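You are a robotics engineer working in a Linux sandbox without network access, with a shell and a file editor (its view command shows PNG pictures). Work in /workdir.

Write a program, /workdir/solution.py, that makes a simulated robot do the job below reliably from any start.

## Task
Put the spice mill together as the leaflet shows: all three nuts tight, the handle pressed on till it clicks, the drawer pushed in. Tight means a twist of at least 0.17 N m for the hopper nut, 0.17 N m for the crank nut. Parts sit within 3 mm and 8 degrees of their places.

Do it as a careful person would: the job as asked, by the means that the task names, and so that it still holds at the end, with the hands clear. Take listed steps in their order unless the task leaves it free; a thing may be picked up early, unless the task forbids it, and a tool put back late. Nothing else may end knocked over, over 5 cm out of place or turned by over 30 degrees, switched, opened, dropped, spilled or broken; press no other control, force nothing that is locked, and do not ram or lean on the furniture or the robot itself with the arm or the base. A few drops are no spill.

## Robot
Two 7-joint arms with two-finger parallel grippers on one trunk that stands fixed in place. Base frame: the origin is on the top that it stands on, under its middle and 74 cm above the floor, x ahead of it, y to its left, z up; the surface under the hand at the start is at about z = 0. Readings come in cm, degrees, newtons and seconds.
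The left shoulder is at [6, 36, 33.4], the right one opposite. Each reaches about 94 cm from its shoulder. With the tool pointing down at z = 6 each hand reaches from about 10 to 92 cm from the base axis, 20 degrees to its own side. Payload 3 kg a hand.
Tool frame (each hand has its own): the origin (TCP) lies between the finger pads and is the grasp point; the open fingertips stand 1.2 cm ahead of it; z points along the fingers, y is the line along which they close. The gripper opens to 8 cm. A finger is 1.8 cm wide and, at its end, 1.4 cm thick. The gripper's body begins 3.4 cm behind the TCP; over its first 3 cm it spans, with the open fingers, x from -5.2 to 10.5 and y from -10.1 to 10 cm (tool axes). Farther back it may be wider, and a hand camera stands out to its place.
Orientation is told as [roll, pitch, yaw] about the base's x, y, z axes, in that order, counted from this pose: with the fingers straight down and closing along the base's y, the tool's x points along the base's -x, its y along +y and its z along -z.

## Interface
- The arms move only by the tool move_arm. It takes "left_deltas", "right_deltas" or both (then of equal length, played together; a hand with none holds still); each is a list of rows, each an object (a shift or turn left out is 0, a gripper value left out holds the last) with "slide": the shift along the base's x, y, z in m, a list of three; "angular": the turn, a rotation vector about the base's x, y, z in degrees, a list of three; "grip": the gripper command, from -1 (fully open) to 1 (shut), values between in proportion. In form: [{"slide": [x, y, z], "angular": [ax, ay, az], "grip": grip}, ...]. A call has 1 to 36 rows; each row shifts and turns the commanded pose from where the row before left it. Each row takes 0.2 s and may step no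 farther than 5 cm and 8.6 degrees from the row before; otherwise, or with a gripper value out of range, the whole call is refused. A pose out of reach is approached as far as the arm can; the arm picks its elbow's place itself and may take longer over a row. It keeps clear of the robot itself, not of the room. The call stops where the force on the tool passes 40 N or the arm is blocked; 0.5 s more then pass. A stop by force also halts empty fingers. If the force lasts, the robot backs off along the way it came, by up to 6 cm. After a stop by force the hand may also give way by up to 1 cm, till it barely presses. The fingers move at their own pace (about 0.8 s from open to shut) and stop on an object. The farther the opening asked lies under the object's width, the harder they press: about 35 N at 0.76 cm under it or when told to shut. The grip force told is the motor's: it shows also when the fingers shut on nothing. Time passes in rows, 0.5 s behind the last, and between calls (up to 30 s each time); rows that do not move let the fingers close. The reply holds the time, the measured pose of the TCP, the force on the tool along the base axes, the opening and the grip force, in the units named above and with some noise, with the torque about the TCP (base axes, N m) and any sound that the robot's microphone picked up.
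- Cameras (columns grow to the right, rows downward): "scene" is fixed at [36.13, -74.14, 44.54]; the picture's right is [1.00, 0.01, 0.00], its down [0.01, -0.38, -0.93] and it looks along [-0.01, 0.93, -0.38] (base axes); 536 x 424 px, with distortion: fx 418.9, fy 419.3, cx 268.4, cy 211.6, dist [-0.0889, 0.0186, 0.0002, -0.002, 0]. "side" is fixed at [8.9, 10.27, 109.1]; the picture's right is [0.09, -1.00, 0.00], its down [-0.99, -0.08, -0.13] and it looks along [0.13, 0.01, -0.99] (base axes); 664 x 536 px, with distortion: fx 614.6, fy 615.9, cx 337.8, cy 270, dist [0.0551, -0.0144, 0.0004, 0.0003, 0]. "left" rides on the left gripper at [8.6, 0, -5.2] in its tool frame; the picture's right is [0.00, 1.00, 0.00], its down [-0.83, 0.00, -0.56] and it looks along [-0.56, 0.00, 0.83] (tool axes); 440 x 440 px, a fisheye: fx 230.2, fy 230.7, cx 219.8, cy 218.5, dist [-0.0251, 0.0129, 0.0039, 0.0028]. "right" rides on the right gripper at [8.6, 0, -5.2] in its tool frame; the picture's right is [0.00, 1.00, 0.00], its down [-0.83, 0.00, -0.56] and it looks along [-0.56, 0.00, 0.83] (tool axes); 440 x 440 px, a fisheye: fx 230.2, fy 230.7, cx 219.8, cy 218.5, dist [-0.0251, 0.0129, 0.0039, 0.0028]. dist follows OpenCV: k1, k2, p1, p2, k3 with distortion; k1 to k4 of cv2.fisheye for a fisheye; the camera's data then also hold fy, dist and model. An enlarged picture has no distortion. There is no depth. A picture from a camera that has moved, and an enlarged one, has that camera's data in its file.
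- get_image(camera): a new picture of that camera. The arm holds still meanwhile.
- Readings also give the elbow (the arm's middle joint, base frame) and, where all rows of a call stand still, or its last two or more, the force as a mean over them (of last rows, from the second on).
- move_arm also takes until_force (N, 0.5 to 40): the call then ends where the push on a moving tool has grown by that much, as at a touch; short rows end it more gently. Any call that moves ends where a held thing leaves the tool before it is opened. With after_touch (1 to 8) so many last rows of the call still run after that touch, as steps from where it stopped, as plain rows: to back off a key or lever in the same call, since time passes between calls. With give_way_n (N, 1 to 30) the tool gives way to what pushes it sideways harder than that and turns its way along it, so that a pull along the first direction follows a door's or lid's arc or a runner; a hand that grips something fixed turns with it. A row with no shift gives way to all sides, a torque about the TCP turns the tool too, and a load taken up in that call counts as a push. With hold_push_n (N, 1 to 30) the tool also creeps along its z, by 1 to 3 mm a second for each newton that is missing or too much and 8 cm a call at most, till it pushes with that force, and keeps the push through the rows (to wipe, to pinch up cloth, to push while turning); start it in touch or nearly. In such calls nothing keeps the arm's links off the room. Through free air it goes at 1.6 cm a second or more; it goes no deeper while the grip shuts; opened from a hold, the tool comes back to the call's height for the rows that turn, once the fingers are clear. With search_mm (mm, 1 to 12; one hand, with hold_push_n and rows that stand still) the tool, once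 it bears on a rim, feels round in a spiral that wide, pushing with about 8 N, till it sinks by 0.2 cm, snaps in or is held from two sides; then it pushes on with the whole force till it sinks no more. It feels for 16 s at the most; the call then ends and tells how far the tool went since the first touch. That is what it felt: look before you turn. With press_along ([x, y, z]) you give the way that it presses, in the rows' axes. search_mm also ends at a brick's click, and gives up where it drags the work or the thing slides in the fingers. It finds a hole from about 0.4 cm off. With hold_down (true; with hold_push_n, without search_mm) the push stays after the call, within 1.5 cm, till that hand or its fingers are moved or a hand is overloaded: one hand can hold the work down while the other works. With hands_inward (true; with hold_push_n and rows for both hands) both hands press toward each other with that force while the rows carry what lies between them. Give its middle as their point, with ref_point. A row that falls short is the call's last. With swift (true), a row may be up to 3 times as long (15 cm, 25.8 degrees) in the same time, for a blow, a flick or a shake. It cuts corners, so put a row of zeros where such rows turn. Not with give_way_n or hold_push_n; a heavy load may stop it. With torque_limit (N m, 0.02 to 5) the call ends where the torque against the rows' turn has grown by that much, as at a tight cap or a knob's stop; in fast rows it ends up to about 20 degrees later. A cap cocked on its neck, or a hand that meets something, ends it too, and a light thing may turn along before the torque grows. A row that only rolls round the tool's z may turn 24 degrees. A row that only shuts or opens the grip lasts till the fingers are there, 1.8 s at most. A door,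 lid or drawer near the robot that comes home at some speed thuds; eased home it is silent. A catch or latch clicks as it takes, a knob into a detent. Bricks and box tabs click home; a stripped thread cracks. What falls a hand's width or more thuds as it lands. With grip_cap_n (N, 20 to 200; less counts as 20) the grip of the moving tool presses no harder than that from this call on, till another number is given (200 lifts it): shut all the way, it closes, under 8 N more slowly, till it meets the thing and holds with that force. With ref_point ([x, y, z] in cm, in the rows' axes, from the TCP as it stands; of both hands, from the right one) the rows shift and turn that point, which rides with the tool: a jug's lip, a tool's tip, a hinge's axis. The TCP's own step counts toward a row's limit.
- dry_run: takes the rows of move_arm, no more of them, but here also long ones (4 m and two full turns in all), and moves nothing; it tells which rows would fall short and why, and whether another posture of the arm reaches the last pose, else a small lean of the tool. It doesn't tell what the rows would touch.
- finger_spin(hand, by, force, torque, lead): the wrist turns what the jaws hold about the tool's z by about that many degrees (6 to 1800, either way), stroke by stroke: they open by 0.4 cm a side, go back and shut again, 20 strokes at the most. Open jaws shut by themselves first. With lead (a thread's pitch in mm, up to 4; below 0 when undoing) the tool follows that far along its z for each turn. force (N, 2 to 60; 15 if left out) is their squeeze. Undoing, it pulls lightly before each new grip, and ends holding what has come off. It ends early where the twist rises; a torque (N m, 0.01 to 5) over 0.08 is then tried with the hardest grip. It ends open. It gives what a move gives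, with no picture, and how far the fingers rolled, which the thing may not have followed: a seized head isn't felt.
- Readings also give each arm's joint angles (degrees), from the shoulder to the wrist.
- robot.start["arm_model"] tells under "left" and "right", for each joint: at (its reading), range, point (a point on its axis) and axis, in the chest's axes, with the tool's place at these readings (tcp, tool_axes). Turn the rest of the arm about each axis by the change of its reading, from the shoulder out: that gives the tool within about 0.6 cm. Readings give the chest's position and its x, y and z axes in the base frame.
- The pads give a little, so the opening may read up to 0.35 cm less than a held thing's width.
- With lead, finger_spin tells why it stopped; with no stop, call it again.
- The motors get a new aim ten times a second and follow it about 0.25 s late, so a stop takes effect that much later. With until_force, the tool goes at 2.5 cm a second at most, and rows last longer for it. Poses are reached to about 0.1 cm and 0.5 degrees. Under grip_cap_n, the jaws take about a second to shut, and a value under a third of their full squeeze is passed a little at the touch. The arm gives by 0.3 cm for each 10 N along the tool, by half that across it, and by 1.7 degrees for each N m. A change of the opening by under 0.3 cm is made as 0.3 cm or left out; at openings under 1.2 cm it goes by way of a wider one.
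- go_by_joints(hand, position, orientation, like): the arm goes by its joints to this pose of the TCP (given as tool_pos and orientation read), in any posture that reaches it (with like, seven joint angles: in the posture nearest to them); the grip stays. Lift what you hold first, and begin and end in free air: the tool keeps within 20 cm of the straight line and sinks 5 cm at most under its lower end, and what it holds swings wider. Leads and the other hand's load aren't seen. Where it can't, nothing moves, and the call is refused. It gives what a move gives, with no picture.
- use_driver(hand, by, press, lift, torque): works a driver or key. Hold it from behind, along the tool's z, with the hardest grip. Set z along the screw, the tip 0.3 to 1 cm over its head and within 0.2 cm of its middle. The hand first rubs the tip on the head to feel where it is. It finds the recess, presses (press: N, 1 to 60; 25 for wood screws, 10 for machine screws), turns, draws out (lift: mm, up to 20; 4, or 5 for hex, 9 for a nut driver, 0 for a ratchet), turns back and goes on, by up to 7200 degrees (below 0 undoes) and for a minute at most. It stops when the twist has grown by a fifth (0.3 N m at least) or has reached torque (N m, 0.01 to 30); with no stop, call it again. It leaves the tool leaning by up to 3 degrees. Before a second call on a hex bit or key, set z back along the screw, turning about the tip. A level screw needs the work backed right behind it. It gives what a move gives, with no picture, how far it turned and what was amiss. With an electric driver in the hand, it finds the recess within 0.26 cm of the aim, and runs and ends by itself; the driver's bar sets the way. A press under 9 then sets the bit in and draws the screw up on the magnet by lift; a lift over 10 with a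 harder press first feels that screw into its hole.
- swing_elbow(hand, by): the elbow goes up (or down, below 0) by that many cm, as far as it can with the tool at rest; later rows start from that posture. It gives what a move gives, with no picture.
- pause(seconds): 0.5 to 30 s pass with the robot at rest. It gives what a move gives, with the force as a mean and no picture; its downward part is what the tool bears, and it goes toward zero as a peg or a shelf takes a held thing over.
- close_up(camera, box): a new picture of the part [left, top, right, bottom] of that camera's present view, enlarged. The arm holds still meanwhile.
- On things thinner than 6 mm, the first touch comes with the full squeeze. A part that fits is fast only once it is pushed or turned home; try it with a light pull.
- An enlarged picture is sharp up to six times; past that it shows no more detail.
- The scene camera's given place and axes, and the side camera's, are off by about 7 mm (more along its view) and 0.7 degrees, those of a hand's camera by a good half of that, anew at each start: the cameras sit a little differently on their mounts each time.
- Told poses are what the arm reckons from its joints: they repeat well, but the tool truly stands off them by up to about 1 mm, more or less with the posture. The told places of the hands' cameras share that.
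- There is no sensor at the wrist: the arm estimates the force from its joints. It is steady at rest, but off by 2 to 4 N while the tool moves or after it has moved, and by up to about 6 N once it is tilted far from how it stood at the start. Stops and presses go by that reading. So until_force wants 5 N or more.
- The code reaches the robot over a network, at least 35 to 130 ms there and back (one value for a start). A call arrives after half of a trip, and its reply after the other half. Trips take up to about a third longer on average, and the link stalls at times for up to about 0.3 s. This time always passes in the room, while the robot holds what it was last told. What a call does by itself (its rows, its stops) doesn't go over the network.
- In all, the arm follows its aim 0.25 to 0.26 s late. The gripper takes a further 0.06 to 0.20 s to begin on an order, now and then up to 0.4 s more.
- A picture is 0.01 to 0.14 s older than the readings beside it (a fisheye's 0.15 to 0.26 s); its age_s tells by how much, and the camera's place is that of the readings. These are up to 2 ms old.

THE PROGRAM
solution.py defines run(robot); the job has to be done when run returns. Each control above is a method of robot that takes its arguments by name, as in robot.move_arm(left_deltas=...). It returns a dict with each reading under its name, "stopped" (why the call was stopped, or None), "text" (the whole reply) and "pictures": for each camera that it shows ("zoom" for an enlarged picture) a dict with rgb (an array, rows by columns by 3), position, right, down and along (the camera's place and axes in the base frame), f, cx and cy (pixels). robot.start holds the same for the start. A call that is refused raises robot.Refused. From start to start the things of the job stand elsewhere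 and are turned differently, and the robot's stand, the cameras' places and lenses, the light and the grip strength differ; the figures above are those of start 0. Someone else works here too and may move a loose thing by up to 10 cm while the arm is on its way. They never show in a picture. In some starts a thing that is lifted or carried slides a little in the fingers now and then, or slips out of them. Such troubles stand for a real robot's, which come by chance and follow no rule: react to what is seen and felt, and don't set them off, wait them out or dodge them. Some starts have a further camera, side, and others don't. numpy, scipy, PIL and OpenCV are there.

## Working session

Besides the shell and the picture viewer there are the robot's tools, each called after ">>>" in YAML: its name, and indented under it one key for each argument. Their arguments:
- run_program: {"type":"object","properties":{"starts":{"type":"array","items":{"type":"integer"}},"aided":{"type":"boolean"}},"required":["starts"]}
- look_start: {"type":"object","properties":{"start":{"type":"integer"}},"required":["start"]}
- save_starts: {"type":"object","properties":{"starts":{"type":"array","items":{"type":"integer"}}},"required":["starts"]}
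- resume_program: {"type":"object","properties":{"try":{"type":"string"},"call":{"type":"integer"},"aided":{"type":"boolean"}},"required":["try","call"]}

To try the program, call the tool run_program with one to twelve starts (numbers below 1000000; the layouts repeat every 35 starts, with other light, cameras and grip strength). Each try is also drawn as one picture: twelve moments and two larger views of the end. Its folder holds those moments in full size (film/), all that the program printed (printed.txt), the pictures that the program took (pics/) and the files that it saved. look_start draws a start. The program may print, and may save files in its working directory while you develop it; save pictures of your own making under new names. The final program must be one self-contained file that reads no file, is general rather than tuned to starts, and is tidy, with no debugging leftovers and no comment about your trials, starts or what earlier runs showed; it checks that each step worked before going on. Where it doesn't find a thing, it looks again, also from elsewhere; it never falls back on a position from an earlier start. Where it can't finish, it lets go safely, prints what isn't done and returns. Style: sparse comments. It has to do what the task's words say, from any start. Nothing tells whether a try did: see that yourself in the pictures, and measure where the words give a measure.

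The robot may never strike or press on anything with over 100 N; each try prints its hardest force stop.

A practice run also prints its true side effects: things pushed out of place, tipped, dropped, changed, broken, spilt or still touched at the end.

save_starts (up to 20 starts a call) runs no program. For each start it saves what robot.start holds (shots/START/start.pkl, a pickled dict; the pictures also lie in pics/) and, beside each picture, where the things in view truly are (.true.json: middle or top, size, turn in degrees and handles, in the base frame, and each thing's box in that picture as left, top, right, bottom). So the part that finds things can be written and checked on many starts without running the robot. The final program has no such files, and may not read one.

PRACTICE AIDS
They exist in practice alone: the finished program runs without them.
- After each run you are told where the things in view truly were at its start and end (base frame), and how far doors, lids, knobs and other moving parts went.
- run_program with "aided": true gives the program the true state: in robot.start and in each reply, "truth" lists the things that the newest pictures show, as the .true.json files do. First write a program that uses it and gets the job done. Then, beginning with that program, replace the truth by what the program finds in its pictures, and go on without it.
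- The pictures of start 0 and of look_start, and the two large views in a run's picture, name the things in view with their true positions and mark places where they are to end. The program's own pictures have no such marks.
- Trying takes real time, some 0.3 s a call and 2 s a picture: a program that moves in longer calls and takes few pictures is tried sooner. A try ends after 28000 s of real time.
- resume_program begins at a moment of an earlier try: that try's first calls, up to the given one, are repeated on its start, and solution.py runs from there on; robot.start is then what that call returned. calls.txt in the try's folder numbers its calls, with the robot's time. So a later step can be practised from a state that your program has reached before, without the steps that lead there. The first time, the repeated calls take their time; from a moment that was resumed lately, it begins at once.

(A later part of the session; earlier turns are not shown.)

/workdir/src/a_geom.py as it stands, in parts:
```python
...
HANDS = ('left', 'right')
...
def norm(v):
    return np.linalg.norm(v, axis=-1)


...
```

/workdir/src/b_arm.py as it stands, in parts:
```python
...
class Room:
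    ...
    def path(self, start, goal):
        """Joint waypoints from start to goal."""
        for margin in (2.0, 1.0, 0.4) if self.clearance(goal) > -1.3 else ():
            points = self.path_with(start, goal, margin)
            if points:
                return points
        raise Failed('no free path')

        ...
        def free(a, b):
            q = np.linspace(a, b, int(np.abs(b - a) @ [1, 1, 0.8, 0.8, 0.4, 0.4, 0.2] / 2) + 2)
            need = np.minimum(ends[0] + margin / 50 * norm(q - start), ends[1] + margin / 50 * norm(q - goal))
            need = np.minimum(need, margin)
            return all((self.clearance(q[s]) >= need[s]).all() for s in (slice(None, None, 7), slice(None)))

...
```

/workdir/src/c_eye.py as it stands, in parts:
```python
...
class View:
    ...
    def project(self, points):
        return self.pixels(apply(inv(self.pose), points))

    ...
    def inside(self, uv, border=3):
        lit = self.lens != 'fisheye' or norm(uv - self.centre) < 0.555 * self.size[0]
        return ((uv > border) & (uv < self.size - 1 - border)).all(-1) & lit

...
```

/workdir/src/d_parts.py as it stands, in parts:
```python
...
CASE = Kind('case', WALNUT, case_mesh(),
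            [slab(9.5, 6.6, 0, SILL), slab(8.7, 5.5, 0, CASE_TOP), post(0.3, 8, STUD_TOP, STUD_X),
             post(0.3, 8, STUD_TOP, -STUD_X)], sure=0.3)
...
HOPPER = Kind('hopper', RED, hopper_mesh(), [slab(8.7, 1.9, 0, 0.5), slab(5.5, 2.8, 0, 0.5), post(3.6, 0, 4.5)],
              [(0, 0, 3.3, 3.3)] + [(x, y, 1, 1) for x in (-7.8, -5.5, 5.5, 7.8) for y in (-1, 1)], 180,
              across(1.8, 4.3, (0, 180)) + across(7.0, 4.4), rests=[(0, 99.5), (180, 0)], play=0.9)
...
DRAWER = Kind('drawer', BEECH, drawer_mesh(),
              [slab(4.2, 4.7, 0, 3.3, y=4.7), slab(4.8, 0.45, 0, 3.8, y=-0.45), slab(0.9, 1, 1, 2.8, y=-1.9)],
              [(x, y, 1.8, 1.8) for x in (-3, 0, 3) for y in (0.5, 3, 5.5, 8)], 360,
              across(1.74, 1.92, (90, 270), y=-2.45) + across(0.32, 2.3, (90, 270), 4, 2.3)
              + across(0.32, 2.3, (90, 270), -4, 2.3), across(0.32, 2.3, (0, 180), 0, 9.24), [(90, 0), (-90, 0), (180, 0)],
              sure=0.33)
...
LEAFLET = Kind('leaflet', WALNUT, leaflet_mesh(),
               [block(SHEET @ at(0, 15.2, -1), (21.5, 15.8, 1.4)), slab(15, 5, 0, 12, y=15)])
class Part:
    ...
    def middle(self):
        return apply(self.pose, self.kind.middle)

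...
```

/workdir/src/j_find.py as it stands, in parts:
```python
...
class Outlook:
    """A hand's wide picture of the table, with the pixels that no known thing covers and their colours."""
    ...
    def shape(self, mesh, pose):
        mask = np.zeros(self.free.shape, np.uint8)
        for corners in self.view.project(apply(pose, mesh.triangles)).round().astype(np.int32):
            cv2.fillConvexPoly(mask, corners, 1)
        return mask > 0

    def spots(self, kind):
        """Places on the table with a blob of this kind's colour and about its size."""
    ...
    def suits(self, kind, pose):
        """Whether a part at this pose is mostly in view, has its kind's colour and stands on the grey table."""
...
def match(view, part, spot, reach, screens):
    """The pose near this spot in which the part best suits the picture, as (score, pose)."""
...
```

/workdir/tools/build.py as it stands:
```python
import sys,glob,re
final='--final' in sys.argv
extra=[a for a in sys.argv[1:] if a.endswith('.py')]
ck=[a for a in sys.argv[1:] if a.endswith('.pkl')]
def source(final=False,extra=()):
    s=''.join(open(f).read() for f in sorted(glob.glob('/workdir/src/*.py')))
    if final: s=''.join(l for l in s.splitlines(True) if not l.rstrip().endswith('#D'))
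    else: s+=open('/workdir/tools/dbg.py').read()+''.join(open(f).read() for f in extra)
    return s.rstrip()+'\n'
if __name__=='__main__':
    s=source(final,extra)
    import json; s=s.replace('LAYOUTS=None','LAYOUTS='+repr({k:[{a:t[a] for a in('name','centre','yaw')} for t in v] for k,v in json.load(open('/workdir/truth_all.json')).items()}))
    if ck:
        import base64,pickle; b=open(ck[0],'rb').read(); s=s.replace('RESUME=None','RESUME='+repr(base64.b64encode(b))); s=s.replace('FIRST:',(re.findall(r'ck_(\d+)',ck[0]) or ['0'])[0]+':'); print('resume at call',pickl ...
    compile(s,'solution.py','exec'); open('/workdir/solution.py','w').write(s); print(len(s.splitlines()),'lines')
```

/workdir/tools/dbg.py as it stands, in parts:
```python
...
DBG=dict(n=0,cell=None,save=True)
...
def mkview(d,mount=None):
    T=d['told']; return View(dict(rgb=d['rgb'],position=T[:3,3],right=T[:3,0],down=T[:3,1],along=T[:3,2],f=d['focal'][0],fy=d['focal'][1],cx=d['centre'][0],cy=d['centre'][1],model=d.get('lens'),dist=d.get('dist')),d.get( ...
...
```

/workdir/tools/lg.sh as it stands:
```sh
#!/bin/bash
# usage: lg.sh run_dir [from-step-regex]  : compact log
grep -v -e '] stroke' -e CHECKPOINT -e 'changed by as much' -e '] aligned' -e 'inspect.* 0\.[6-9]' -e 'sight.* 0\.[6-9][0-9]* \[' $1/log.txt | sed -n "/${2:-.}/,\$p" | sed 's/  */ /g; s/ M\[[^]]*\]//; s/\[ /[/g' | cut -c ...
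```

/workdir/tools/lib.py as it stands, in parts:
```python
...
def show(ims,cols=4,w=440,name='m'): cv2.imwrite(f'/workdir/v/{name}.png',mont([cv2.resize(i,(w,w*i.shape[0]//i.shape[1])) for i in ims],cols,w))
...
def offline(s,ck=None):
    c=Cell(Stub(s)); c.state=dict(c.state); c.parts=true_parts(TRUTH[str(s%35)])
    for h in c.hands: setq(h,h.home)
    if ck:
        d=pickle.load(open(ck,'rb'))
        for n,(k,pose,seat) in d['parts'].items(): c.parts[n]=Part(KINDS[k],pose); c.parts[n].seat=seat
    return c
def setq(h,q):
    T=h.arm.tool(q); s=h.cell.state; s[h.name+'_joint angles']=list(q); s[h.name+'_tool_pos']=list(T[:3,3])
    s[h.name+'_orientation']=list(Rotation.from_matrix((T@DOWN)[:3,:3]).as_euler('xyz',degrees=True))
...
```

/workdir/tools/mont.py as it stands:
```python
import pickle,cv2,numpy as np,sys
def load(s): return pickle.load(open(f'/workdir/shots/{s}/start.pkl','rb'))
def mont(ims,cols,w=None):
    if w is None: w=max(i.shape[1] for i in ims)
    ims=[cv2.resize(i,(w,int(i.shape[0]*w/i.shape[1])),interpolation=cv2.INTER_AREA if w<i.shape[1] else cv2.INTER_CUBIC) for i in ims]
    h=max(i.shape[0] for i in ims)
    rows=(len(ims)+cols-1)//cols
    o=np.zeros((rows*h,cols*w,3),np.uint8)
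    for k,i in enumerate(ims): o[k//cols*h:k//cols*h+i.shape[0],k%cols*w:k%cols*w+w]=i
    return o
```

>>> run_program:
  starts: [2,4,16,20,29,13]
  aided: true

```text
start 2: the program ran to its end; ended at 1772 s after 1398 calls; force stops 0; side effects: none; picture: runs/040_start2/film.png
truly, at the start (base frame, cm): spice mill case middle [39.3, 19.1, 5.3], turned 117.0 degrees; burr spindle middle [42.1, 38.2, 6.2], turned -129.0 degrees; burr ring middle [44.4, 56.5, 1.2], turned 96.0 degrees; mill hopper middle [18.3, 45.0, 2.3], turned 179.0 degrees; spindle collar middle [24.2, 55.7, 0.6], turned -68.0 degrees; mill crank middle [20.7, -32.0, 1.2], turned -78.0 degrees; mill drawer middle [23.3, -3.7, 1.9], turned -96.0 degrees; hopper nut middle [7.5, -12.2, 0.7], turned 105.0 degrees; hopper nut middle [25.6, 12.1, 0.7], turned 161.0 degrees; crank nut middle [34.5, 4.6, 1.0], turned 166.0 degrees; crank handle middle [32.8, -15.2, 1.3], turned -138.0 degrees; mill leaflet middle [62.4, 5.0, 13.3], turned -87.0 degrees; spindle holder middle [42.1, 38.2, 0.9], turned -129.0 degrees
truly, at the end (base frame, cm): spice mill case middle [27.0, 16.3, 5.3], turned 123.0 degrees; burr spindle middle [27.1, 16.4, 10.8], turned -58.0 degrees; burr ring middle [27.0, 16.4, 8.2], turned 63.0 degrees; mill hopper middle [27.1, 16.4, 10.9], turned 123.0 degrees; spindle collar middle [27.1, 16.4, 13.7], turned -127.0 degrees; mill crank middle [30.3, 18.4, 14.9], turned 32.0 degrees; mill drawer middle [23.3, -3.7, 1.9], turned -96.0 degrees; hopper nut middle [23.1, 22.3, 9.8], turned -142.0 degrees; hopper nut middle [30.9, 10.3, 9.8], turned 124.0 degrees; crank nut middle [25.9, 15.5, 10.9], turned -60.0 degrees; crank handle middle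 [32.8, -15.2, 1.3], turned -138.0 degrees; spindle holder middle [42.1, 38.2, 0.9], turned -129.0 degrees; shiso seedling middle [36.0, -70.1, 4.4], turned -55.0 degrees
trying again: the burr ring is not where it was
trying again: the burr ring is not where it was
trying again: the burr ring is not where it was
trying again: the burr ring is not where it was
trying again: the crank nut does not sit in its place
trying again: the crank nut is not where it was
trying again: the crank nut is not where it was
trying again: the crank nut is not where it was
trying again: the crank nut is not where it was
trying again: the crank nut is not where it was
trying again: the crank nut is not where it was
stopping: too many tries
not done: crank nut tight, crank along the case, handle pressed on, crank still along the case, drawer pushed in

start 4: the program ran to its end; ended at 149 s after 138 calls; force stops 0; side effects: none; picture: runs/040_start4/film.png
truly, at the start (base frame, cm): spice mill case middle [36.2, 0.4, 5.3], turned -88.0 degrees; burr spindle middle [47.8, 12.7, 6.2], turned -89.0 degrees; burr ring middle [34.9, 26.4, 1.2], turned 90.0 degrees; mill hopper middle [23.3, 22.1, 2.3], turned 88.0 degrees; spindle collar middle [47.1, 30.4, 0.6], turned 138.0 degrees; mill crank middle [43.6, -21.3, 1.2], turned -109.0 degrees; mill drawer middle [15.8, -0.7, 1.9], turned -110.0 degrees; hopper nut middle [47.7, -5.4, 0.7], turned -115.0 degrees; hopper nut middle [17.9, -13.7, 0.7], turned -33.0 degrees; crank nut middle [34.5, -30.5, 1.0], turned 136.0 degrees; crank handle middle [33.3, -13.0, 1.3], turned 85.0 degrees; mill leaflet middle [61.6, -13.5, 13.3], turned -93.0 degrees; spindle holder middle [47.8, 12.7, 0.9], turned -89.0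 degrees
truly, at the end (base frame, cm): spice mill case middle [36.2, 0.4, 5.3], turned -88.0 degrees; burr spindle middle [47.8, 12.7, 6.2], turned -89.0 degrees; burr ring middle [34.9, 26.4, 1.2], turned 90.0 degrees; mill hopper middle [23.3, 22.1, 2.3], turned 88.0 degrees; spindle collar middle [47.1, 30.4, 0.6], turned 138.0 degrees; mill crank middle [43.6, -21.3, 1.2], turned -109.0 degrees; mill drawer middle [15.8, -0.7, 1.9], turned -110.0 degrees; hopper nut middle [47.7, -5.4, 0.7], turned -115.0 degrees; hopper nut middle [17.9, -13.7, 0.7], turned -33.0 degrees; crank nut middle [34.5, -30.5, 1.0], turned 136.0 degrees; crank handle middle [33.3, -13.0, 1.3], turned 85.0 degrees
stopping: not found: holder, spindle
not done: room round the case, spindle in its bearing, burr ring in its pocket, hopper on the case, first hopper nut tight, second hopper nut tight, collar on the spindle, crank on the square, crank nut tight, crank along the case, handle pressed on, crank still along the case, drawer pushed in

start 16: the program ran to its end; ended at 31 s after 30 calls; force stops 0; side effects: none; picture: runs/040_start16/film.png
truly, at the start (base frame, cm): spice mill case middle [21.3, -10.1, 5.3], turned 91.0 degrees; burr spindle middle [43.3, -4.8, 6.2], turned -66.0 degrees; burr ring middle [37.6, 15.7, 1.2], turned 46.0 degrees; mill hopper middle [11.6, 15.6, 2.3], turned 179.0 degrees; spindle collar middle [30.5, 21.7, 0.6], turned -172.0 degrees; mill crank middle [25.9, -42.7, 1.2], turned -98.0 degrees; mill drawer middle [39.4, -41.8, 1.9], turned 51.0 degrees; hopper nut middle [22.9, -33.3, 0.7], turned -45.0 degrees; hopper nut middle [37.3, -16.3, 0.7], turned 98.0 degrees; crank nut middle [16.8, -36.1, 1.0],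 turned -15.0 degrees; crank handle middle [28.7, -54.0, 1.3], turned -119.0 degrees; mill leaflet middle [63.6, -8.1, 13.3], turned -92.0 degrees; spindle holder middle [43.3, -4.8, 0.9], turned -66.0 degrees
truly, at the end (base frame, cm): spice mill case middle [21.3, -10.1, 5.3], turned 91.0 degrees; burr spindle middle [43.3, -4.8, 6.2], turned -66.0 degrees; burr ring middle [37.6, 15.7, 1.2], turned 46.0 degrees; mill hopper middle [11.6, 15.6, 2.3], turned 179.0 degrees; spindle collar middle [30.5, 21.7, 0.6], turned -172.0 degrees; mill crank middle [25.9, -42.7, 1.2], turned -98.0 degrees; mill drawer middle [39.4, -41.8, 1.9], turned 51.0 degrees; hopper nut middle [22.9, -33.3, 0.7], turned -45.0 degrees; hopper nut middle [37.3, -16.3, 0.7], turned 98.0 degrees; crank nut middle [16.8, -36.1, 1.0], turned -15.0 degrees; crank handle middle [28.7, -54.0, 1.3], turned -119.0 degrees
stopping: the left hand did not get there: out of reach
not done: room round the case, spindle in its bearing, burr ring in its pocket, hopper on the case, first hopper nut tight, second hopper nut tight, collar on the spindle, crank on the square, crank nut tight, crank along the case, handle pressed on, crank still along the case, drawer pushed in

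start 20: the program ran to its end; ended at 1457 s after 1199 calls; force stops 0; side effects: none; picture: runs/040_start20/film.png
truly, at the start (base frame, cm): spice mill case middle [38.9, -9.4, 5.3], turned -143.0 degrees; burr spindle middle [31.8, 13.2, 6.2], turned -71.0 degrees; burr ring middle [51.5, 30.3, 1.2], turned 28.0 degrees; mill hopper middle [27.5, 31.2, 2.3], turned 82.0 degrees; spindle collar middle [21.2, 7.3, 0.6], turned -127.0 degrees; mill crank middle [21.4, -35.5, 1.2], turned -13.0 degrees; mill drawer middle [31.5, -49.3, 1.9], turned 68.0 degrees; hopper nut middle [19.4, -19.4, 0.7], turned -162.0 degrees; hopper nut middle [18.0, -3.6, 0.7], turned -36.0 degrees; crank nut middle [31.3, -33.1, 1.0], turned -154.0 degrees; crank handle middle [22.3, -28.3, 1.3], turned -5.0 degrees; mill leaflet middle [63.3, -5.3, 13.3], turned -92.0 degrees
truly, at the end (base frame, cm): spice mill case middle [38.8, -9.3, 5.3], turned -142.0 degrees; burr spindle middle [38.8, -9.3, 10.8], turned -53.0 degrees; burr ring middle [38.8, -9.3, 8.2], turned -22.0 degrees; mill hopper middle [38.8, -9.3, 10.9], turned 38.0 degrees; spindle collar middle [38.8, -9.3, 13.7], turned -113.0 degrees; mill crank middle [41.9, -7.0, 14.9], turned 36.0 degrees; mill drawer middle [31.5, -49.3, 1.9], turned 68.0 degrees; hopper nut middle [44.5, -4.9, 9.7], turned 168.0 degrees; hopper nut middle [33.1, -13.7, 9.7], turned -147.0 degrees; crank nut middle [37.0, -10.4, 14.4], turned -45.0 degrees; crank handle middle [22.3, -28.1, 1.3], turned 59.0 degrees
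trying again: the hopper is not where it was
trying again: the hopper nut slipped out of the fingers
trying again: the crank slipped out of the fingers
trying again: the crank nut does not sit in its place
trying again: the crank nut is not where it was
trying again: the crank nut is not where it was
trying again: the crank nut is not where it was
trying again: the crank nut is not where it was
trying again: the crank nut is not where it was
trying again: the crank nut is not where it was
stopping: too many tries
not done: crank nut tight, crank along the case, handle pressed on, crank still along the case, drawer pushed in

start 29: the program crashed; ended at 16 s after 14 calls; force stops 0; side effects: none; picture: runs/040_start29/film.png
truly, at the start (base frame, cm): spice mill case middle [17.3, 18.0, 5.3], turned -120.0 degrees; burr spindle middle [30.7, 36.7, 6.2], turned -84.0 degrees; burr ring middle [38.1, 28.4, 1.2], turned -89.0 degrees; mill hopper middle [25.8, 51.9, 2.3], turned 54.0 degrees; spindle collar middle [35.1, 23.0, 0.6], turned -78.0 degrees; mill crank middle [26.8, -19.3, 1.2], turned -62.0 degrees; mill drawer middle [40.4, -0.3, 1.9], turned -100.0 degrees; hopper nut middle [21.4, -6.2, 0.7], turned -102.0 degrees; hopper nut middle [32.9, 10.1, 0.7], turned 152.0 degrees; crank nut middle [15.2, -23.8, 1.0], turned -84.0 degrees; crank handle middle [51.0, -9.9, 1.3], turned -111.0 degrees; mill leaflet middle [64.0, 16.3, 13.3], turned -89.0 degrees; spindle holder middle [30.7, 36.7, 0.9], turned -84.0 degrees
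truly, at the end (base frame, cm): spice mill case middle [17.3, 18.0, 5.3], turned -120.0 degrees; burr spindle middle [30.7, 36.7, 6.2], turned -84.0 degrees; burr ring middle [38.1, 28.4, 1.2], turned -89.0 degrees; mill hopper middle [25.8, 51.9, 2.3], turned 54.0 degrees; spindle collar middle [35.1, 23.0, 0.6], turned -78.0 degrees; mill crank middle [26.8, -19.3, 1.2], turned -62.0 degrees; mill drawer middle [40.4, -0.3, 1.9], turned -100.0 degrees; hopper nut middle [21.4, -6.2, 0.7], turned -102.0 degrees; hopper nut middle [32.9, 10.1, 0.7], turned 152.0 degrees; crank nut middle [15.2, -23.8, 1.0], turned -84.0 degrees; crank handle middle [51.0, -9.9, 1.3], turned -111.0 degrees; spindle holder middle [30.7, 36.7, 0.9], turned -84.0 degrees; mill leaflet middle [64.0, 16.3, 13.3], turned -89.0 degrees; shiso seedling middle [36.0, -70.1, 4.4], turned -55.0 degrees
Traceback (most recent call last):
  File "solution.py", line 2248, in run
    survey(cell)
    ~~~~~~^^^^^^
  File "solution.py", line 2155, in survey
    calibrate(hand)
    ~~~~~~~~~^^^^^^
  File "solution.py", line 1144, in calibrate
    T, (_, (q,)) = min((plan for plan in plans if plan[1]), key=lambda plan: plan[1][0])
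                   ~~~^^^^^^^^^^^^^^^^^^^^^^^^^^^^^^^^^^^^^^^^^^^^^^^^^^^^^^^^^^^^^^^^^^
ValueError: min() iterable argument is empty

start 13: the program ran to its end; ended at 1086 s after 787 calls; force stops 0; side effects: none; picture: runs/040_start13/film.png
truly, at the start (base frame, cm): spice mill case middle [28.2, 7.7, 5.3], turned 93.0 degrees; burr spindle middle [38.5, 30.0, 6.2], turned -110.0 degrees; burr ring middle [24.5, 24.8, 1.2], turned 80.0 degrees; mill hopper middle [28.3, 45.4, 2.3], turned -13.0 degrees; spindle collar middle [14.8, 19.8, 0.6], turned 57.0 degrees; mill crank middle [46.6, 1.1, 1.2], turned 16.0 degrees; mill drawer middle [35.7, -12.5, 1.9], turned 53.0 degrees; hopper nut middle [11.0, 7.0, 0.7], turned 90.0 degrees; hopper nut middle [39.7, 6.9, 0.7], turned -76.0 degrees; crank nut middle [17.6, -4.8, 1.0], turned 39.0 degrees; crank handle middle [19.3, -11.9, 1.3], turned 19.0 degrees; mill leaflet middle [63.1, 6.2, 13.3], turned -90.0 degrees; spindle holder middle [38.5, 30.0, 0.9], turned -110.0 degrees
truly, at the end (base frame, cm): spice mill case middle [28.2, 7.7, 5.3], turned 93.0 degrees; burr spindle middle [28.2, 7.7, 10.8], turned -84.0 degrees; burr ring middle [28.2, 7.8, 9.0], turned -27.0 degrees; mill hopper middle [28.3, 45.4, 2.3], turned -13.0 degrees; spindle collar middle [14.8, 19.8, 0.6], turned 57.0 degrees; mill crank middle [46.6, 1.1, 1.2], turned 16.0 degrees; mill drawer middle [35.7, -12.5, 1.9], turned 53.0 degrees; hopper nut middle [11.0, 7.0, 0.7], turned 90.0 degrees; hopper nut middle [39.7, 6.9, 0.7], turned -76.0 degrees; crank nut middle [17.6, -4.8, 1.0], turned 39.0 degrees; crank handle middle [19.3, -11.9, 1.3], turned 19.0 degrees; spindle holder middle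 [38.5, 30.0, 0.9], turned -110.0 degrees
trying again: the burr ring does not sit in its place
trying again: the burr ring is not where it was
trying again: the burr ring is not where it was
trying again: the burr ring is not where it was
trying again: the burr ring is not where it was
trying again: the burr ring is not where it was
trying again: the burr ring is not where it was
stopping: too many tries
not done: burr ring in its pocket, hopper on the case, first hopper nut tight, second hopper nut tight, collar on the spindle, crank on the square, crank nut tight, crank along the case, handle pressed on, crank still along the case, drawer pushed in
```

```bash
cd /workdir; tools/lg.sh runs/040_start2 'STEP burr' 150 | grep -v -e showing -e 'found case' | sed -n '1,22p'; echo ...; tools/lg.sh runs/040_start2 'STEP crank nut' 170 | grep -v showing | head -16; echo; tools/lg.sh runs/040_start20 'STEP hopper' 170 | grep -v -e showing -e twists -e 'found case' | head -70
```

```text
[231s #177] STEP burr ring in its pocket
[231s #177] fit plan burr ring left 2.45 4.2 [0.21 -0.12 2. ] ypr[-30. 45. 0.]
[235s #181] sight burr ring 0.39 [44.49 56.55 -0. ] ypr[36.2 0. 0. ] moved [0.18 0.03 -0. ] ypr[-0.3 0. 0. ]
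[235s #181] FAILED the burr ring is not where it was
[249s #194] found burr ring 0.55 0.7 True [1. 0.62 1. ] RIGHT off 0.1 turned 0 [44. 57.]
[249s #194] fit plan burr ring left 2.67 4.2 [0. -0.25 2. ] ypr[-90. 45. 0.]
[255s #198] sight burr ring 0.36 [44.54 56.55 -0. ] ypr[34.7 0. 0. ] moved [0.08 -0.09 -0. ] ypr[-1.8 0. 0. ]
[255s #198] FAILED the burr ring is not where it was
[266s #210] found burr ring 0.57 0.71 True [1. 0.63 1. ] RIGHT off 0.1 turned 0 [44. 57.]
[266s #210] fit plan burr ring left 2.84 4.2 [0.21 -0.12 2. ] ypr[-30. 45. 0.]
[273s #215] sight burr ring 0.38 [44.47 56.56 -0. ] ypr[36. 0. 0.] moved [0.03 -0.03 -0. ] ypr[-0.5 0. 0. ]
[273s #215] FAILED the burr ring is not where it was
[286s #227] found burr ring 0.56 0.68 True [1. 0.59 1. ] RIGHT off 0.1 turned 0 [44. 57.]
[286s #227] fit plan burr ring left 3.08 4.2 [0. -0.25 2. ] ypr[-90. 45. 0.]
[291s #231] sight burr ring 0.36 [44.53 56.48 -0. ] ypr[35. 0. 0.] moved [0.04 -0.1 -0. ] ypr[-1.4 0. 0. ]
[291s #231] FAILED the burr ring is not where it was
[303s #243] found burr ring 0.58 0.7 True [1. 0.64 1. ] RIGHT off 0.1 turned 0 [44. 57.]
[303s #243] fit plan burr ring left 3.24 4.2 [0.21 -0.12 2. ] ypr[-30. 45. 0.]
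[310s #248] sight burr ring 0.45 [44.46 56.55 -0. ] ypr[36.4 0. 0. ] moved [0.01 -0.01 -0. ] ypr[0. 0. 0.]
[319s #256] gripped pos[44.68, 56.58, 2.04] o[0.1, 45.2, 6.4] F[2.2, 0.8, -1.6] w4.18 g25.0
[321s #258] inspect burr ring 0.52 change [-0.16 0.02 0.2 ] ypr[0.1 1. 0.2] err 0.2 tilt 0/1
[325s #263] inspect burr ring 0.57 change [0.01 0.05 -0.01] ypr[0.4 -1.2 0.2] err 0.2 tilt 0/1
...
[987s #748] STEP crank nut tight
[987s #748] shift crank nut left 0.97 [34.71 4.51 1.69] ypr[-22.1 30. 0. ] [42. 0. 0.] ypr[0. 0. 0.]
[1006s #756] sight crank nut 0.43 [34.53 4.58 -0. ] ypr[-2.1 0. 0. ] moved [-0.01 0. -0. ] ypr[0. 0. 0.]
[1015s #764] gripped pos[34.73, 4.49, 1.68] o[0.3, 30.1, -21.9] F[-0.4, 0.5, -0.2] w2.41 g25.2
[1022s #771] put pos[42.05, -0.12, 1.72] o[-0.1, 30.5, -20.6] F[1.4, 2.0, 0.5] w2.41 g24.8
[1025s #773] fit plan crank nut right 0.6 2.4 [0. 0. 1.4] ypr[-20. 0. 0.]
[1034s #781] sight crank nut 0.59 [41.91 -0.01 -0. ] ypr[0. 0. 0.] moved [-0.09 -0.01 -0. ] ypr[0. 0. 0.]
[1039s #785] gripped pos[41.88, -0.02, 1.42] o[0.1, 0.0, -20.1] F[-0.7, 1.0, -1.0] w2.41 g25.0
[1055s #804] lowered [0.02 0.03 0.35] pos[26.93, 16.3, 17.63] o[0.4, 0.2, 3.4] F[0.1, -2.1, -0.3] w2.41 g24.8
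[1058s #807] offset crank nut 0.17 [0.04 0.05 -0.33] ypr[-0.1 -0.2 -0.5]
[1058s #808] TRUE crank nut rel [-0.07 1.36 10.9 ] yaw 177 tilt 89 [9.2, 12.6]
[1058s #808] FAILED the crank nut does not sit in its place
[1061s #814] found case 0.71 0.73 True [0.9 0.43 1. ] FALSE off 12.4 turned 174 [27. 16.]
[1164s #897] fit plan crank nut right 0.63 2.4 [0. -0. 1.35] ypr[160. 0. 0.]
[1171s #901] sight crank nut 0.07 [27.12 16.76 17.6 ] ypr[23.5 0. 0. ] moved [0.16 0.36 0. ] ypr[0. 0. 0.]
[1171s #901] FAILED the crank nut is not where it was

[133s #134] STEP hopper on the case
[133s #134] fit plan hopper right 1.99 1.8 [0. 0. 4.65] ypr[0. 0. 0.]
[145s #140] MOVED mill hopper 9.3 [21.9, 23.6, 2.3] 80.0 0 [[36.0, 48.0, 42.0], [27.0, 31.0, 11.0]]
[145s #142] sight hopper 0.07 [27.96 31.35 -0. ] ypr[86.2 0. 0. ] moved [0.34 -0.49 0. ] ypr[4.5 0. 0. ]
[145s #142] FAILED the hopper is not where it was
[160s #157] found hopper 0.8 0.85 True [1. 0.75 1. ] FALSE off 9.4 turned 2 [22. 24.]
[160s #157] fit plan hopper right 2.22 7.0 [0. 0. 4.75] ypr[-60. 0. 0.]
[176s #168] gripped pos[21.95, 23.62, 4.75] o[0.0, -0.1, 20.3] F[0.1, -0.5, 1.1] w7.1 g38.8
[196s #188] lowered [0.08 -0.04 -0.12] pos[39.05, -9.45, 13.34] o[-0.1, 0.0, -22.8] F[0.2, -0.3, -0.3] w7.1 g38.8
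[198s #191] offset hopper 0.83 [0.06 -0.01 -0.15] ypr[-0.1 -0.1 0.2]
[198s #192] TRUE mill hopper rel [-0.08 0.06 10.9 ] yaw -180 tilt 0 [8.6, 13.1]
[200s #193] STEP first hopper nut tight
[200s #193] fit plan hopper nut right 0.86 2.4 [-0. 0. 1.4] ypr[120. 0. 0.]
[206s #198] sight hopper nut 0.58 [18.12 -3.72 -0. ] ypr[0.8 0. 0. ] moved [0.04 -0.16 -0. ] ypr[0. 0. 0.]
[212s #204] gripped pos[18.11, -3.74, 1.35] o[0.0, 0.1, 120.7] F[1.0, -0.8, 0.1] w2.38 g38.9
[226s #220] lowered [-0.02 0. -0.07] pos[33.05, -13.89, 11.06] o[0.1, 0.4, 36.6] F[0.7, 0.1, 0.5] w2.38 g39.0
[228s #223] offset hopper nut 0.83 [0.01 0.01 0.51] ypr[0. 0.1 -0.2]
[228s #224] TRUE hopper nut rel [7.2 0.08 10.4 ] yaw 20 tilt 0 [9.7, 11.0]
[375s #312] offset hopper nut 0.74 [-0.06 0.11 -0.07] ypr[-0.3 0.1 -0.8]
[375s #313] TRUE hopper nut rel [7.14 0. 9.7 ] yaw -5 tilt 0 [9.1, 10.4]
[376s #314] STEP second hopper nut tight
[376s #314] fit plan hopper nut left 0.74 2.4 [-0. -0. 1.4] ypr[180. 0. 0.]
[390s #326] gripped pos[19.5, -19.49, 1.4] o[0.1, -0.1, -179.1] F[0.7, 0.1, 1.5] w2.38 g39.2
[392s #327] move_arm says ['stopped in row 4 (left hand): the held thing left the tool; the commanded pose is now the measured one']
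[392s #327] WIDTH 2.38 0.0
[392s #327] FAILED the hopper nut slipped out of the fingers
[411s #344] found hopper nut 0.73 0.6 True [1. 0.94 1. ] RIGHT off 0.1 turned 0 [19. -19.]
[411s #344] fit plan hopper nut left 0.84 2.4 [0. 0. 1.4] ypr[-140. 0. 0.]
[429s #355] gripped pos[19.5, -19.35, 1.38] o[-0.1, -0.1, -137.3] F[1.8, 0.1, -0.7] w2.42 g39.5
[438s #369] sight case 0.59 [38.88 -9.5 -0.11] ypr[-143. 0. 0.] moved [0.01 0.02 0.03] ypr[0. 0. 0.]
[445s #376] lowered [-0. -0.02 0.02] pos[44.68, -5.12, 11.12] o[-0.3, 0.2, -141.4] F[0.7, 0.5, 1.3] w2.42 g39.0
[448s #379] offset hopper nut 0.79 [-0.06 -0.04 0.51] ypr[0.2 0. -0.5]
[448s #380] TRUE hopper nut rel [-7.28 -0.02 10.4 ] yaw -25 tilt 0 [9.7, 11.0]
[599s #468] offset hopper nut 0.71 [-0.07 -0. -0.1 ] ypr[-0.1 0.3 -0.4]
[599s #469] TRUE hopper nut rel [-7.2 0.04 9.7 ] yaw -50 tilt 0 [9.1, 10.4]
[601s #470] STEP collar on the spindle
[601s #470] fit plan collar left 1.38 2.35 [0.09 -0.08 1.64] ypr[-40. 20. 0.]
[615s #483] gripped pos[21.25, 7.27, 1.62] o[0.1, 20.3, -38.4] F[0.3, -0.3, -0.2] w2.3 g38.4
[632s #499] lowered [0.02 -0.01 0.03] pos[38.94, -9.32, 14.75] o[0.1, 19.7, -21.9] F[0.9, 0.4, 2.9] w2.3 g39.0
[634s #502] offset collar 0.78 [0.03 -0.07 0.09] ypr[-0.2 -0.2 0.1]
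[634s #503] TRUE spindle collar rel [-0. 0. 13.7] yaw 32 tilt 0 [13.1, 14.2]
[636s #504] STEP crank on the square
[637s #507] square 0.54 0.0
[637s #507] shift crank left 1.42 [24.94 -36.08 2.24] ypr[-133.4 -10. 0. ] [38.89 -35.8 0. ] ypr[30. 0. 0.]
[652s #518] gripped pos[25.02, -36.2, 2.23] o[-0.1, -10.2, -132.8] F[0.1, 1.6, 1.4] w0.74 g39.0
[660s #525] put pos[45.08, -32.0, 2.28] o[-0.2, -9.5, -89.1] F[0.9, 1.1, 0.0] w0.74 g39.2
[663s #527] fit plan crank right 0.83 1.78 [1.6 0. 1.4] ypr[0. 0. 0.]
[678s #541] gripped pos[40.19, -35.04, 1.4] o[0.1, 0.2, 30.4] F[0.0, -1.4, 0.2] w1.76 g39.4
[681s #544] go_by_joints says ['stopped (right hand): the held thing left the tool; the commanded pose is now the measured one']
[681s #544] WIDTH 1.76 0.0
[681s #544] FAILED the crank slipped out of the fingers
[682s #545] MOVED mill crank 2.7 [42.9, -29.6, 1.2] 53.0 0 [[36.0, 48.0, 42.0], [43.0, -29.0, 10.0]]
[689s #554] found crank 0.49 0.48 True [1. 1. 1.] FALSE off 22.3 turned 66 [41. -32.]
[689s #555] found crank 0.42 0.49 True [1. 1. 1.] FALSE off 22.3 turned 66 [41. -32.]
[689s #556] found crank 0.41 0.5 True [1. 1. 1.] FALSE off 22.3 turned 66 [41. -32.]
[703s #560] found crank 0.72 0.64 True [1. 1. 1.] FALSE off 22.3 turned 66 [41. -32.]
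[714s #563] square 0.47 0.3
[714s #563] fit plan crank left 0.81 1.78 [1.6 -0. 1.4] ypr[180. 0. 0.]
[730s #576] gripped pos[41.76, -31.02, 1.45] o[0.2, 0.1, -126.7] F[0.8, -0.4, 0.8] w1.72 g39.0
[743s #590] lowered [0.07 -0. 0.59] pos[40.09, -8.35, 16.4] o[0.2, 3.7, -142.4] F[1.7, 0.8, 1.2] w1.72 g39.0
[746s #591] move_arm says ['the left tool went since the first touch: [-0.01, 0.09, -0.59]', 'stopped in row 5 (left hand): it sank and bears again, or is held from two s
[746s #591] felt [0.09 0.07 -0.02] pos[40.11, -8.28, 15.79] o[0.5, 3.4, -142.3] F[0.2, 2.1, 1.8] w1.72 g38.6
[749s #594] TRUE mill crank rel [-3.78 0.03 14.9 ] yaw 179 tilt 12 [12.8, 17.0]
[750s #595] STEP crank nut tight
[750s #595] fit plan crank nut left 0.85 2.4 [0. -0. 1.4] ypr[-20. 0. 0.]
[756s #599] sight crank nut 0.5 [31.22 -33.04 -0. ] ypr[4.7 0. 0. ] moved [-0.06 -0.11 -0. ] ypr[0. 0. 0.]
[762s #604] gripped pos[31.24, -33.05, 1.41] o[0.0, -0.1, -15.6] F[0.1, 0.0, -2.0] w2.38 g38.6
[776s #623] lowered [0.02 -0.04 0.34] pos[38.58, -9.43, 17.6] o[0.2, 0.0, 19.0] F[-0.7, 0.2, 0.9] w2.38 g39.1
[779s #626] offset crank nut 0.22 [0.02 0.03 -0.19] ypr[-0.2 0.4 -0.5]
[779s #627] TRUE crank nut rel [2.1 -0.24 14.4 ] yaw 97 tilt 90 [12.6, 16.1]
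```

```bash
cd /workdir && tools/lg.sh runs/040_start13 'STEP burr' 190 | grep -v -e showing -e 'found case' | sed -n '1,14p'; grep -h 'inspect burr\|aligned' runs/040_start13/log.txt | cut -c1-160 | sed -n '2,6p'; echo; grep -h 'found holder\|found spindle' runs/040_start4/log.txt | cut -c1-130; for s in 2 13 20 4 16 29; do grep -h 'SURVEY\|front\|calibrated\|found case' runs/040_start$s/log.txt | head -5 | cut -c1-130; done; python3 - <<'EOF'
import glob,cv2,sys
sys.path.insert(0,'tools')
from mont import mont
f=sorted(glob.glob('runs/040_start2/d*sight_burr_ring.png'))[:2]+sorted(glob.glob('runs/040_start2/d*held_burr_ring.png'))[:2]+sorted(glob.glob('runs/040_start13/d*sight_burr_ring.png'))[:1]+sorted(glob.glob('runs/040_start13/d*held_burr_ring.png'))[-1:]+sorted(glob.glob('runs/040_start13/d*seat_burr_ring.png'))[:1]+sorted(glob.glob('runs/040_start2/d*sight_crank_nut.png'))[:1]
cv2.imwrite('v/m.png',mont([cv2.resize(cv2.imread(x),(400,400)) for x in f],4,400))
EOF
```

```text
[164s #156] STEP burr ring in its pocket
[164s #156] fit plan burr ring left 2.49 4.2 [0.21 0.12 2. ] ypr[30. 45. 0.]
[178s #168] gripped pos[24.58, 24.89, 2.02] o[-0.1, 44.9, 49.9] F[-0.6, -1.9, 0.4] w4.2 g30.4
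[180s #170] inspect burr ring 0.58 change [-0.08 0.03 0.15] ypr[0.3 3.5 0. ] err 0.2 tilt 0/4
[186s #176] inspect burr ring 0.55 change [0.02 -0.02 -0.04] ypr[-1.1 -1.2 -0.1] err 0.2 tilt 0/3
[192s #183] inspect burr ring 0.54 change [0.11 0.02 -0.06] ypr[0.1 -0.9 -0.2] err 0.1 tilt 3/1
[196s #185] lowered [-0.03 0.06 0.26] pos[28.31, 7.51, 10.42] o[-1.4, 43.6, -57.9] F[0.2, 0.6, 0.6] w4.2 g29.9
[199s #188] offset burr ring 0.39 [0. 0.02 -0.12] ypr[-0.3 0.1 0.2]
[199s #189] TRUE burr ring rel [0.1 -0.01 9. ] yaw -120 tilt 12 [7.2, 10.8]
[199s #189] FAILED the burr ring does not sit in its place
[207s #198] sight burr ring 0.28 [27.77 7.75 9.41] ypr[-87.6 0. 0. ] moved [-0.07 -0.44 -0.01] ypr[-0.8 0. 0. ]
[333s #279] fit plan burr ring right 1.91 4.2 [-0.21 0.12 2. ] ypr[150. 45. 0.]
[339s #283] sight burr ring 0.31 [28.7 7.98 9.42] ypr[-89. 0. 0.] moved [-0.24 0.5 -0. ] ypr[-2.2 0. 0. ]
[339s #283] FAILED the burr ring is not where it was
[180s #170] inspect burr ring 0.58 change [-0.08  0.03  0.15] ypr[0.3 3.5 0. ] err 0.2 tilt 0/4
[186s #176] inspect burr ring 0.55 change [ 0.02 -0.02 -0.04] ypr[-1.1 -1.2 -0.1] err 0.2 tilt 0/3
[192s #183] inspect burr ring 0.54 change [ 0.11  0.02 -0.06] ypr[ 0.1 -0.9 -0.2] err 0.1 tilt 3/1
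[193s #184] aligned pos[28.31, 7.47, 11.28] o[-1.4, 43.6, -57.9] F[-1.4, 0.0, -0.4] M[-0.22, -0.13, 0.06] w4.2 g29.9

[9s #11] found case 0.78 0.78 True [0.98 0.88 1.  ] RIGHT off 0.4 turned 0 [40. 19.]
[28s #27] calibrated left [-0.174  0.005  0.483  0.089 -0.398 -0.353  0.056  0.257 -0.158] 0.84
[47s #43] calibrated right [-0.163 -0.066  0.175  0.261  0.238  0.115  0.017 -0.044  0.137] 0.83
[56s #51] front -0.08
[96s #86] SURVEY []
[10s #11] found case 0.79 0.84 True [1.   0.9  0.95] RIGHT off 0.3 turned 179 [28.  8.]
[25s #24] calibrated left [ 0.091  0.071  0.06  -0.313 -0.293 -0.419  0.208  0.277  0.142] 0.83
[43s #39] calibrated right [-0.246 -0.595 -0.588  0.151  0.15   0.575 -0.182  0.135 -0.226] 0.85
[52s #47] front -0.13
[127s #122] SURVEY ['holder 0.6 0', 'hopper nut 0.5 0', 'collar 0.5 0']
[9s #11] found case 0.81 0.76 True [0.98 0.74 1.  ] RIGHT off 0.3 turned 180 [39. -9.]
[23s #24] calibrated left [ 0.207 -0.18  -0.09  -0.038 -0.287 -0.311 -0.154  0.002  0.313] 0.82
[40s #40] calibrated right [ 0.177  0.131  0.394 -0.404  0.405  0.019 -0.02  -0.101 -0.08 ] 0.89
[46s #46] front -1.34
[69s #69] SURVEY []
[10s #11] found case 0.84 0.77 True [1.   0.84 0.97] RIGHT off 0.4 turned 180 [36.  0.]
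[24s #24] calibrated left [ 0.203  0.242 -0.061 -0.026  0.051  0.129  0.292 -0.248 -0.256] 0.83
[43s #41] calibrated right [-0.303 -0.271  0.671 -0.361 -0.12   0.068  0.062  0.04  -0.228] 0.81
[51s #49] front -0.77
[9s #11] found case 0.85 0.88 True [1.   0.85 0.99] RIGHT off 0.3 turned 1 [ 21. -10.]
[14s #14] found case 0.79 0.81 True [1.   0.66 1.  ] RIGHT off 0.4 turned 0 [18. 18.]
```

View /workdir/v/m.png

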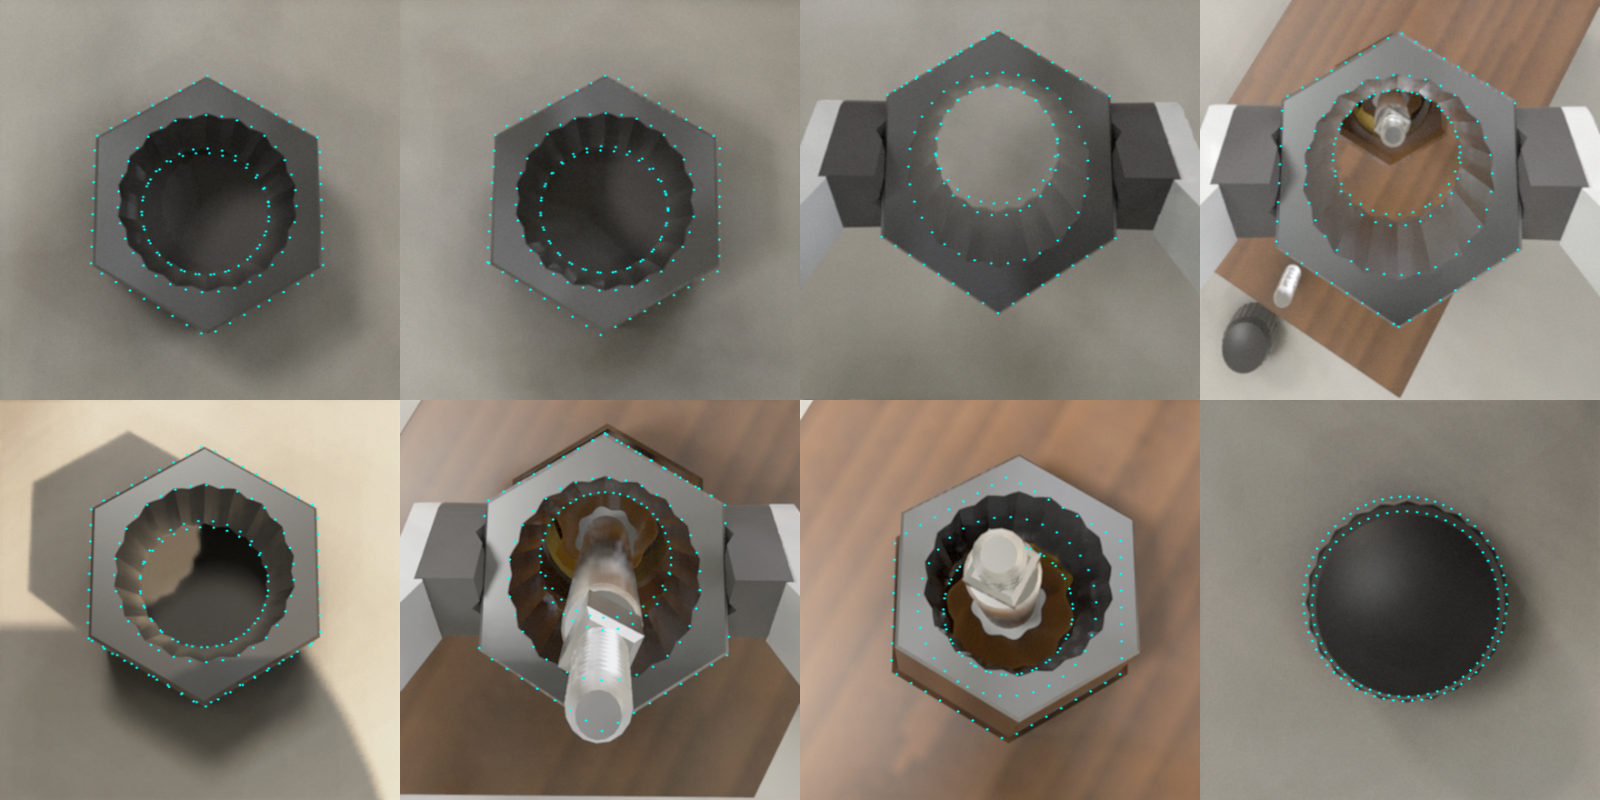

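```bash
cd /workdir/tools && cat > t_w.py <<'EOF'
"""usage: t_w.py run layout partname : why is the part not found in the wide pictures"""
from lib import *
run,s,name=sys.argv[1],int(sys.argv[2]),sys.argv[3]; ims=[]
for f in sorted(glob.glob(f'/workdir/runs/{run}/d*_wide.pkl')):
    d=pickle.load(open(f,'rb')); c=offline(s); v=mkview(d)
    for h,q in zip(c.hands,d['qs']): setq(h,q)
    h=c.hands[HANDS.index(d['hand'])]; p=c.parts[name]; uv=v.project(p.middle[None])[0]
    if not v.inside(uv,10): continue
    o=Outlook(h,v,[q for q in c.known if q is not p and q.kind in(LEAFLET,CASE,HOPPER,DRAWER)])
    sp=o.spots(p.kind); near=min([norm((x-p.middle)[:2]) for x in sp],default=99)
    g=match(v,p,p.middle,.5*p.kind.radius+.6,h.screens); ok=o.suits(p.kind,p.pose); sh=o.shape(p.kind.mesh,p.pose)
    print(os.path.basename(f)[:4],'spot',round(near,1),'match',round(g[0],2),ok,np.round(DBG['shares'],2),'colour',np.median(o.colour[sh],0).round(2))
    u=uv.astype(int); im=cv2.copyMakeBorder(np.where(o.free[...,None],v.rgb,v.rgb//2+(0,0,100)).astype(np.uint8)[:,:,::-1],50,50,50,50,0)[u[1]:u[1]+100,u[0]:u[0]+100]; ims.append(im)
show(ims[:12],6,260)
EOF
OMP_NUM_THREADS=1 python3 t_w.py 040_start4 4 holder
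```

```text
d001 spot 0.9 match 0.68 True [1.   0.87 1.  ] colour [ 0.15  0.24 -0.18]
d003 spot 0.7 match 0.67 True [1.   0.91 1.  ] colour [ 0.15  0.24 -0.22]
d007 spot 1.1 match 0.57 False [0.79 0.86 1.  ] colour [ 0.15  0.24 -0.36]
d020 spot 2.4 match 0.32 False [0.59 0.68 1.  ] colour [ 0.15  0.21 -0.47]
d022 spot 0.9 match 0.63 True [1.   0.88 1.  ] colour [ 0.14  0.21 -0.27]
d024 spot 0.9 match 0.7 True [1.   0.87 1.  ] colour [ 0.15  0.23 -0.25]
d025 spot 1.1 match 0.66 True [0.98 0.91 1.  ] colour [ 0.15  0.23 -0.3 ]
d026 spot 1.1 match 0.5 True [0.83 0.85 1.  ] colour [ 0.16  0.24 -0.25]
d027 spot 1.5 match 0.68 True [1.  0.9 1. ] colour [ 0.15  0.23 -0.16]
d028 spot 0.9 match 0.67 True [0.96 0.88 1.  ] colour [ 0.15  0.23 -0.39]
d030 spot 0.8 match 0.68 True [0.99 0.89 1.  ] colour [ 0.15  0.24 -0.31]
d031 spot 0.9 match 0.7 True [1.   0.85 1.  ] colour [ 0.16  0.24 -0.27]
d032 spot 2.5 match 0.7 False [0.49 0.88 1.  ] colour [ 0.15  0.23 -0.42]
d033 spot 2.0 match 0.68 False [0.57 0.9  1.  ] colour [ 0.15  0.24 -0.24]
d034 spot 1.5 match 0.55 False [0.67 0.77 1.  ] colour [ 0.16  0.24 -0.42]
d035 spot 2.5 match 0.39 False [0.31 0.39 1.  ] colour [ 0.17  0.21 -0.64]
d036 spot 29.7 match 0.37 False [0 0 0] colour [ 0.17  0.2  -0.66]
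d037 spot 2.4 match 0.36 False [0.42 0.42 1.  ] colour [ 0.19  0.21 -0.83]
```

View /workdir/v/m.png

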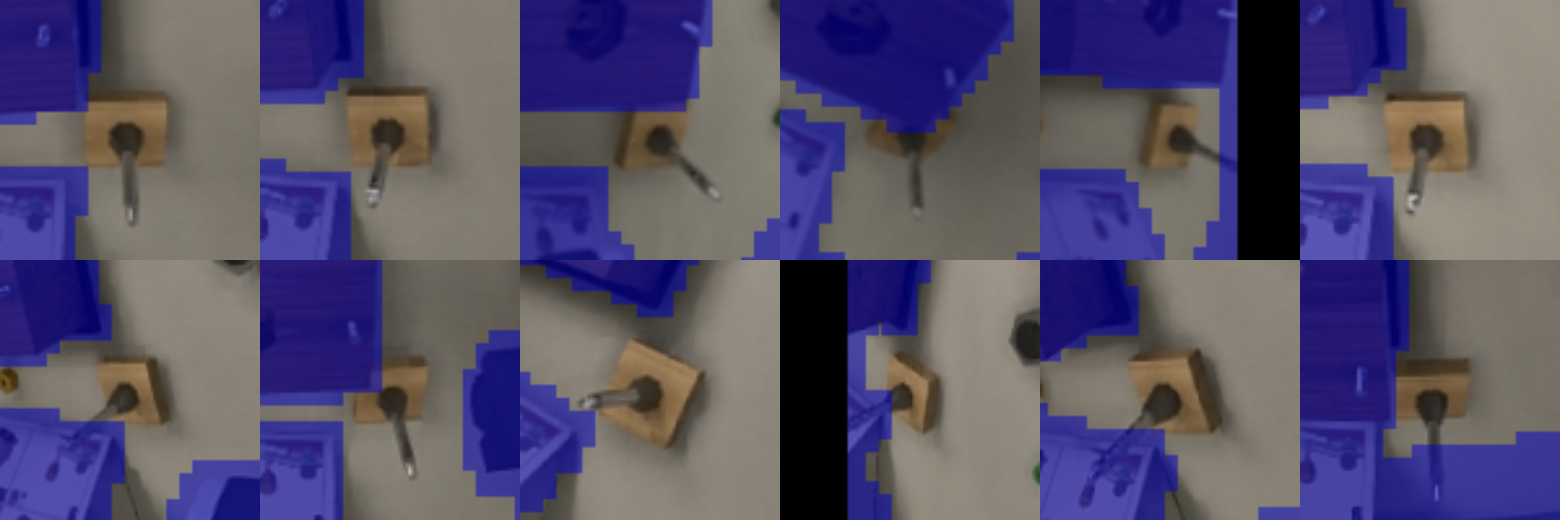

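```bash
cd /workdir && grep found runs/040_start4/log.txt | cut -c1-130; grep -h 'FALSE' runs/040_start{2,13,20}/log.txt | awk '$2+0<1' | grep '^\[[0-9]\{1,2\}s\|^\[1[0-2][0-9]s' | cut -c1-130
```

```text
[6s #7] found leaflet 0.71 0.71 None 0 RIGHT off 0.5 turned 0 [ 52. -13.]
[10s #11] found case 0.84 0.77 True [1.   0.84 0.97] RIGHT off 0.4 turned 180 [36.  0.]
[57s #56] found hopper 0.73 0.82 True [1.   0.52 1.  ] RIGHT off 0.2 turned 1 [23. 22.]
[57s #57] found drawer 0.69 0.69 True [1.   0.94 1.  ] RIGHT off 0.2 turned 0 [13.  1.]
[57s #58] found hopper nut 0.69 0.7 True [1.   0.95 1.  ] RIGHT off 0.1 turned 0 [ 18. -14.]
[57s #59] found hopper nut 0.56 0.77 True [0.93 1.   1.  ] RIGHT off 0.1 turned 0 [48. -5.]
[57s #60] found collar 0.5 0.85 True [1.  0.9 1. ] RIGHT off 0.2 turned 0 [47. 30.]
[57s #61] found crank nut 0.61 0.74 True [1.   0.71 1.  ] RIGHT off 0.1 turned 0 [ 34. -30.]
[57s #62] found burr ring 0.62 0.69 True [1.  0.9 1. ] RIGHT off 0.3 turned 1 [35. 26.]
[57s #63] found handle 0.52 0.56 True [1.   0.72 0.68] FALSE off 31.1 turned 137 [50. 15.]
[57s #64] found crank 0.57 0.5 True [1. 1. 1.] RIGHT off 0.0 turned 1 [ 45. -18.]
[57s #65] found crank 0.47 0.49 True [1. 1. 1.] RIGHT off 0.1 turned 1 [ 45. -18.]
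[74s #69] found crank 0.56 0.42 True [1. 1. 1.] RIGHT off 0.1 turned 1 [ 45. -18.]
[81s #74] found crank 0.66 0.6 True [1. 1. 1.] RIGHT off 0.2 turned 1 [ 45. -18.]
```

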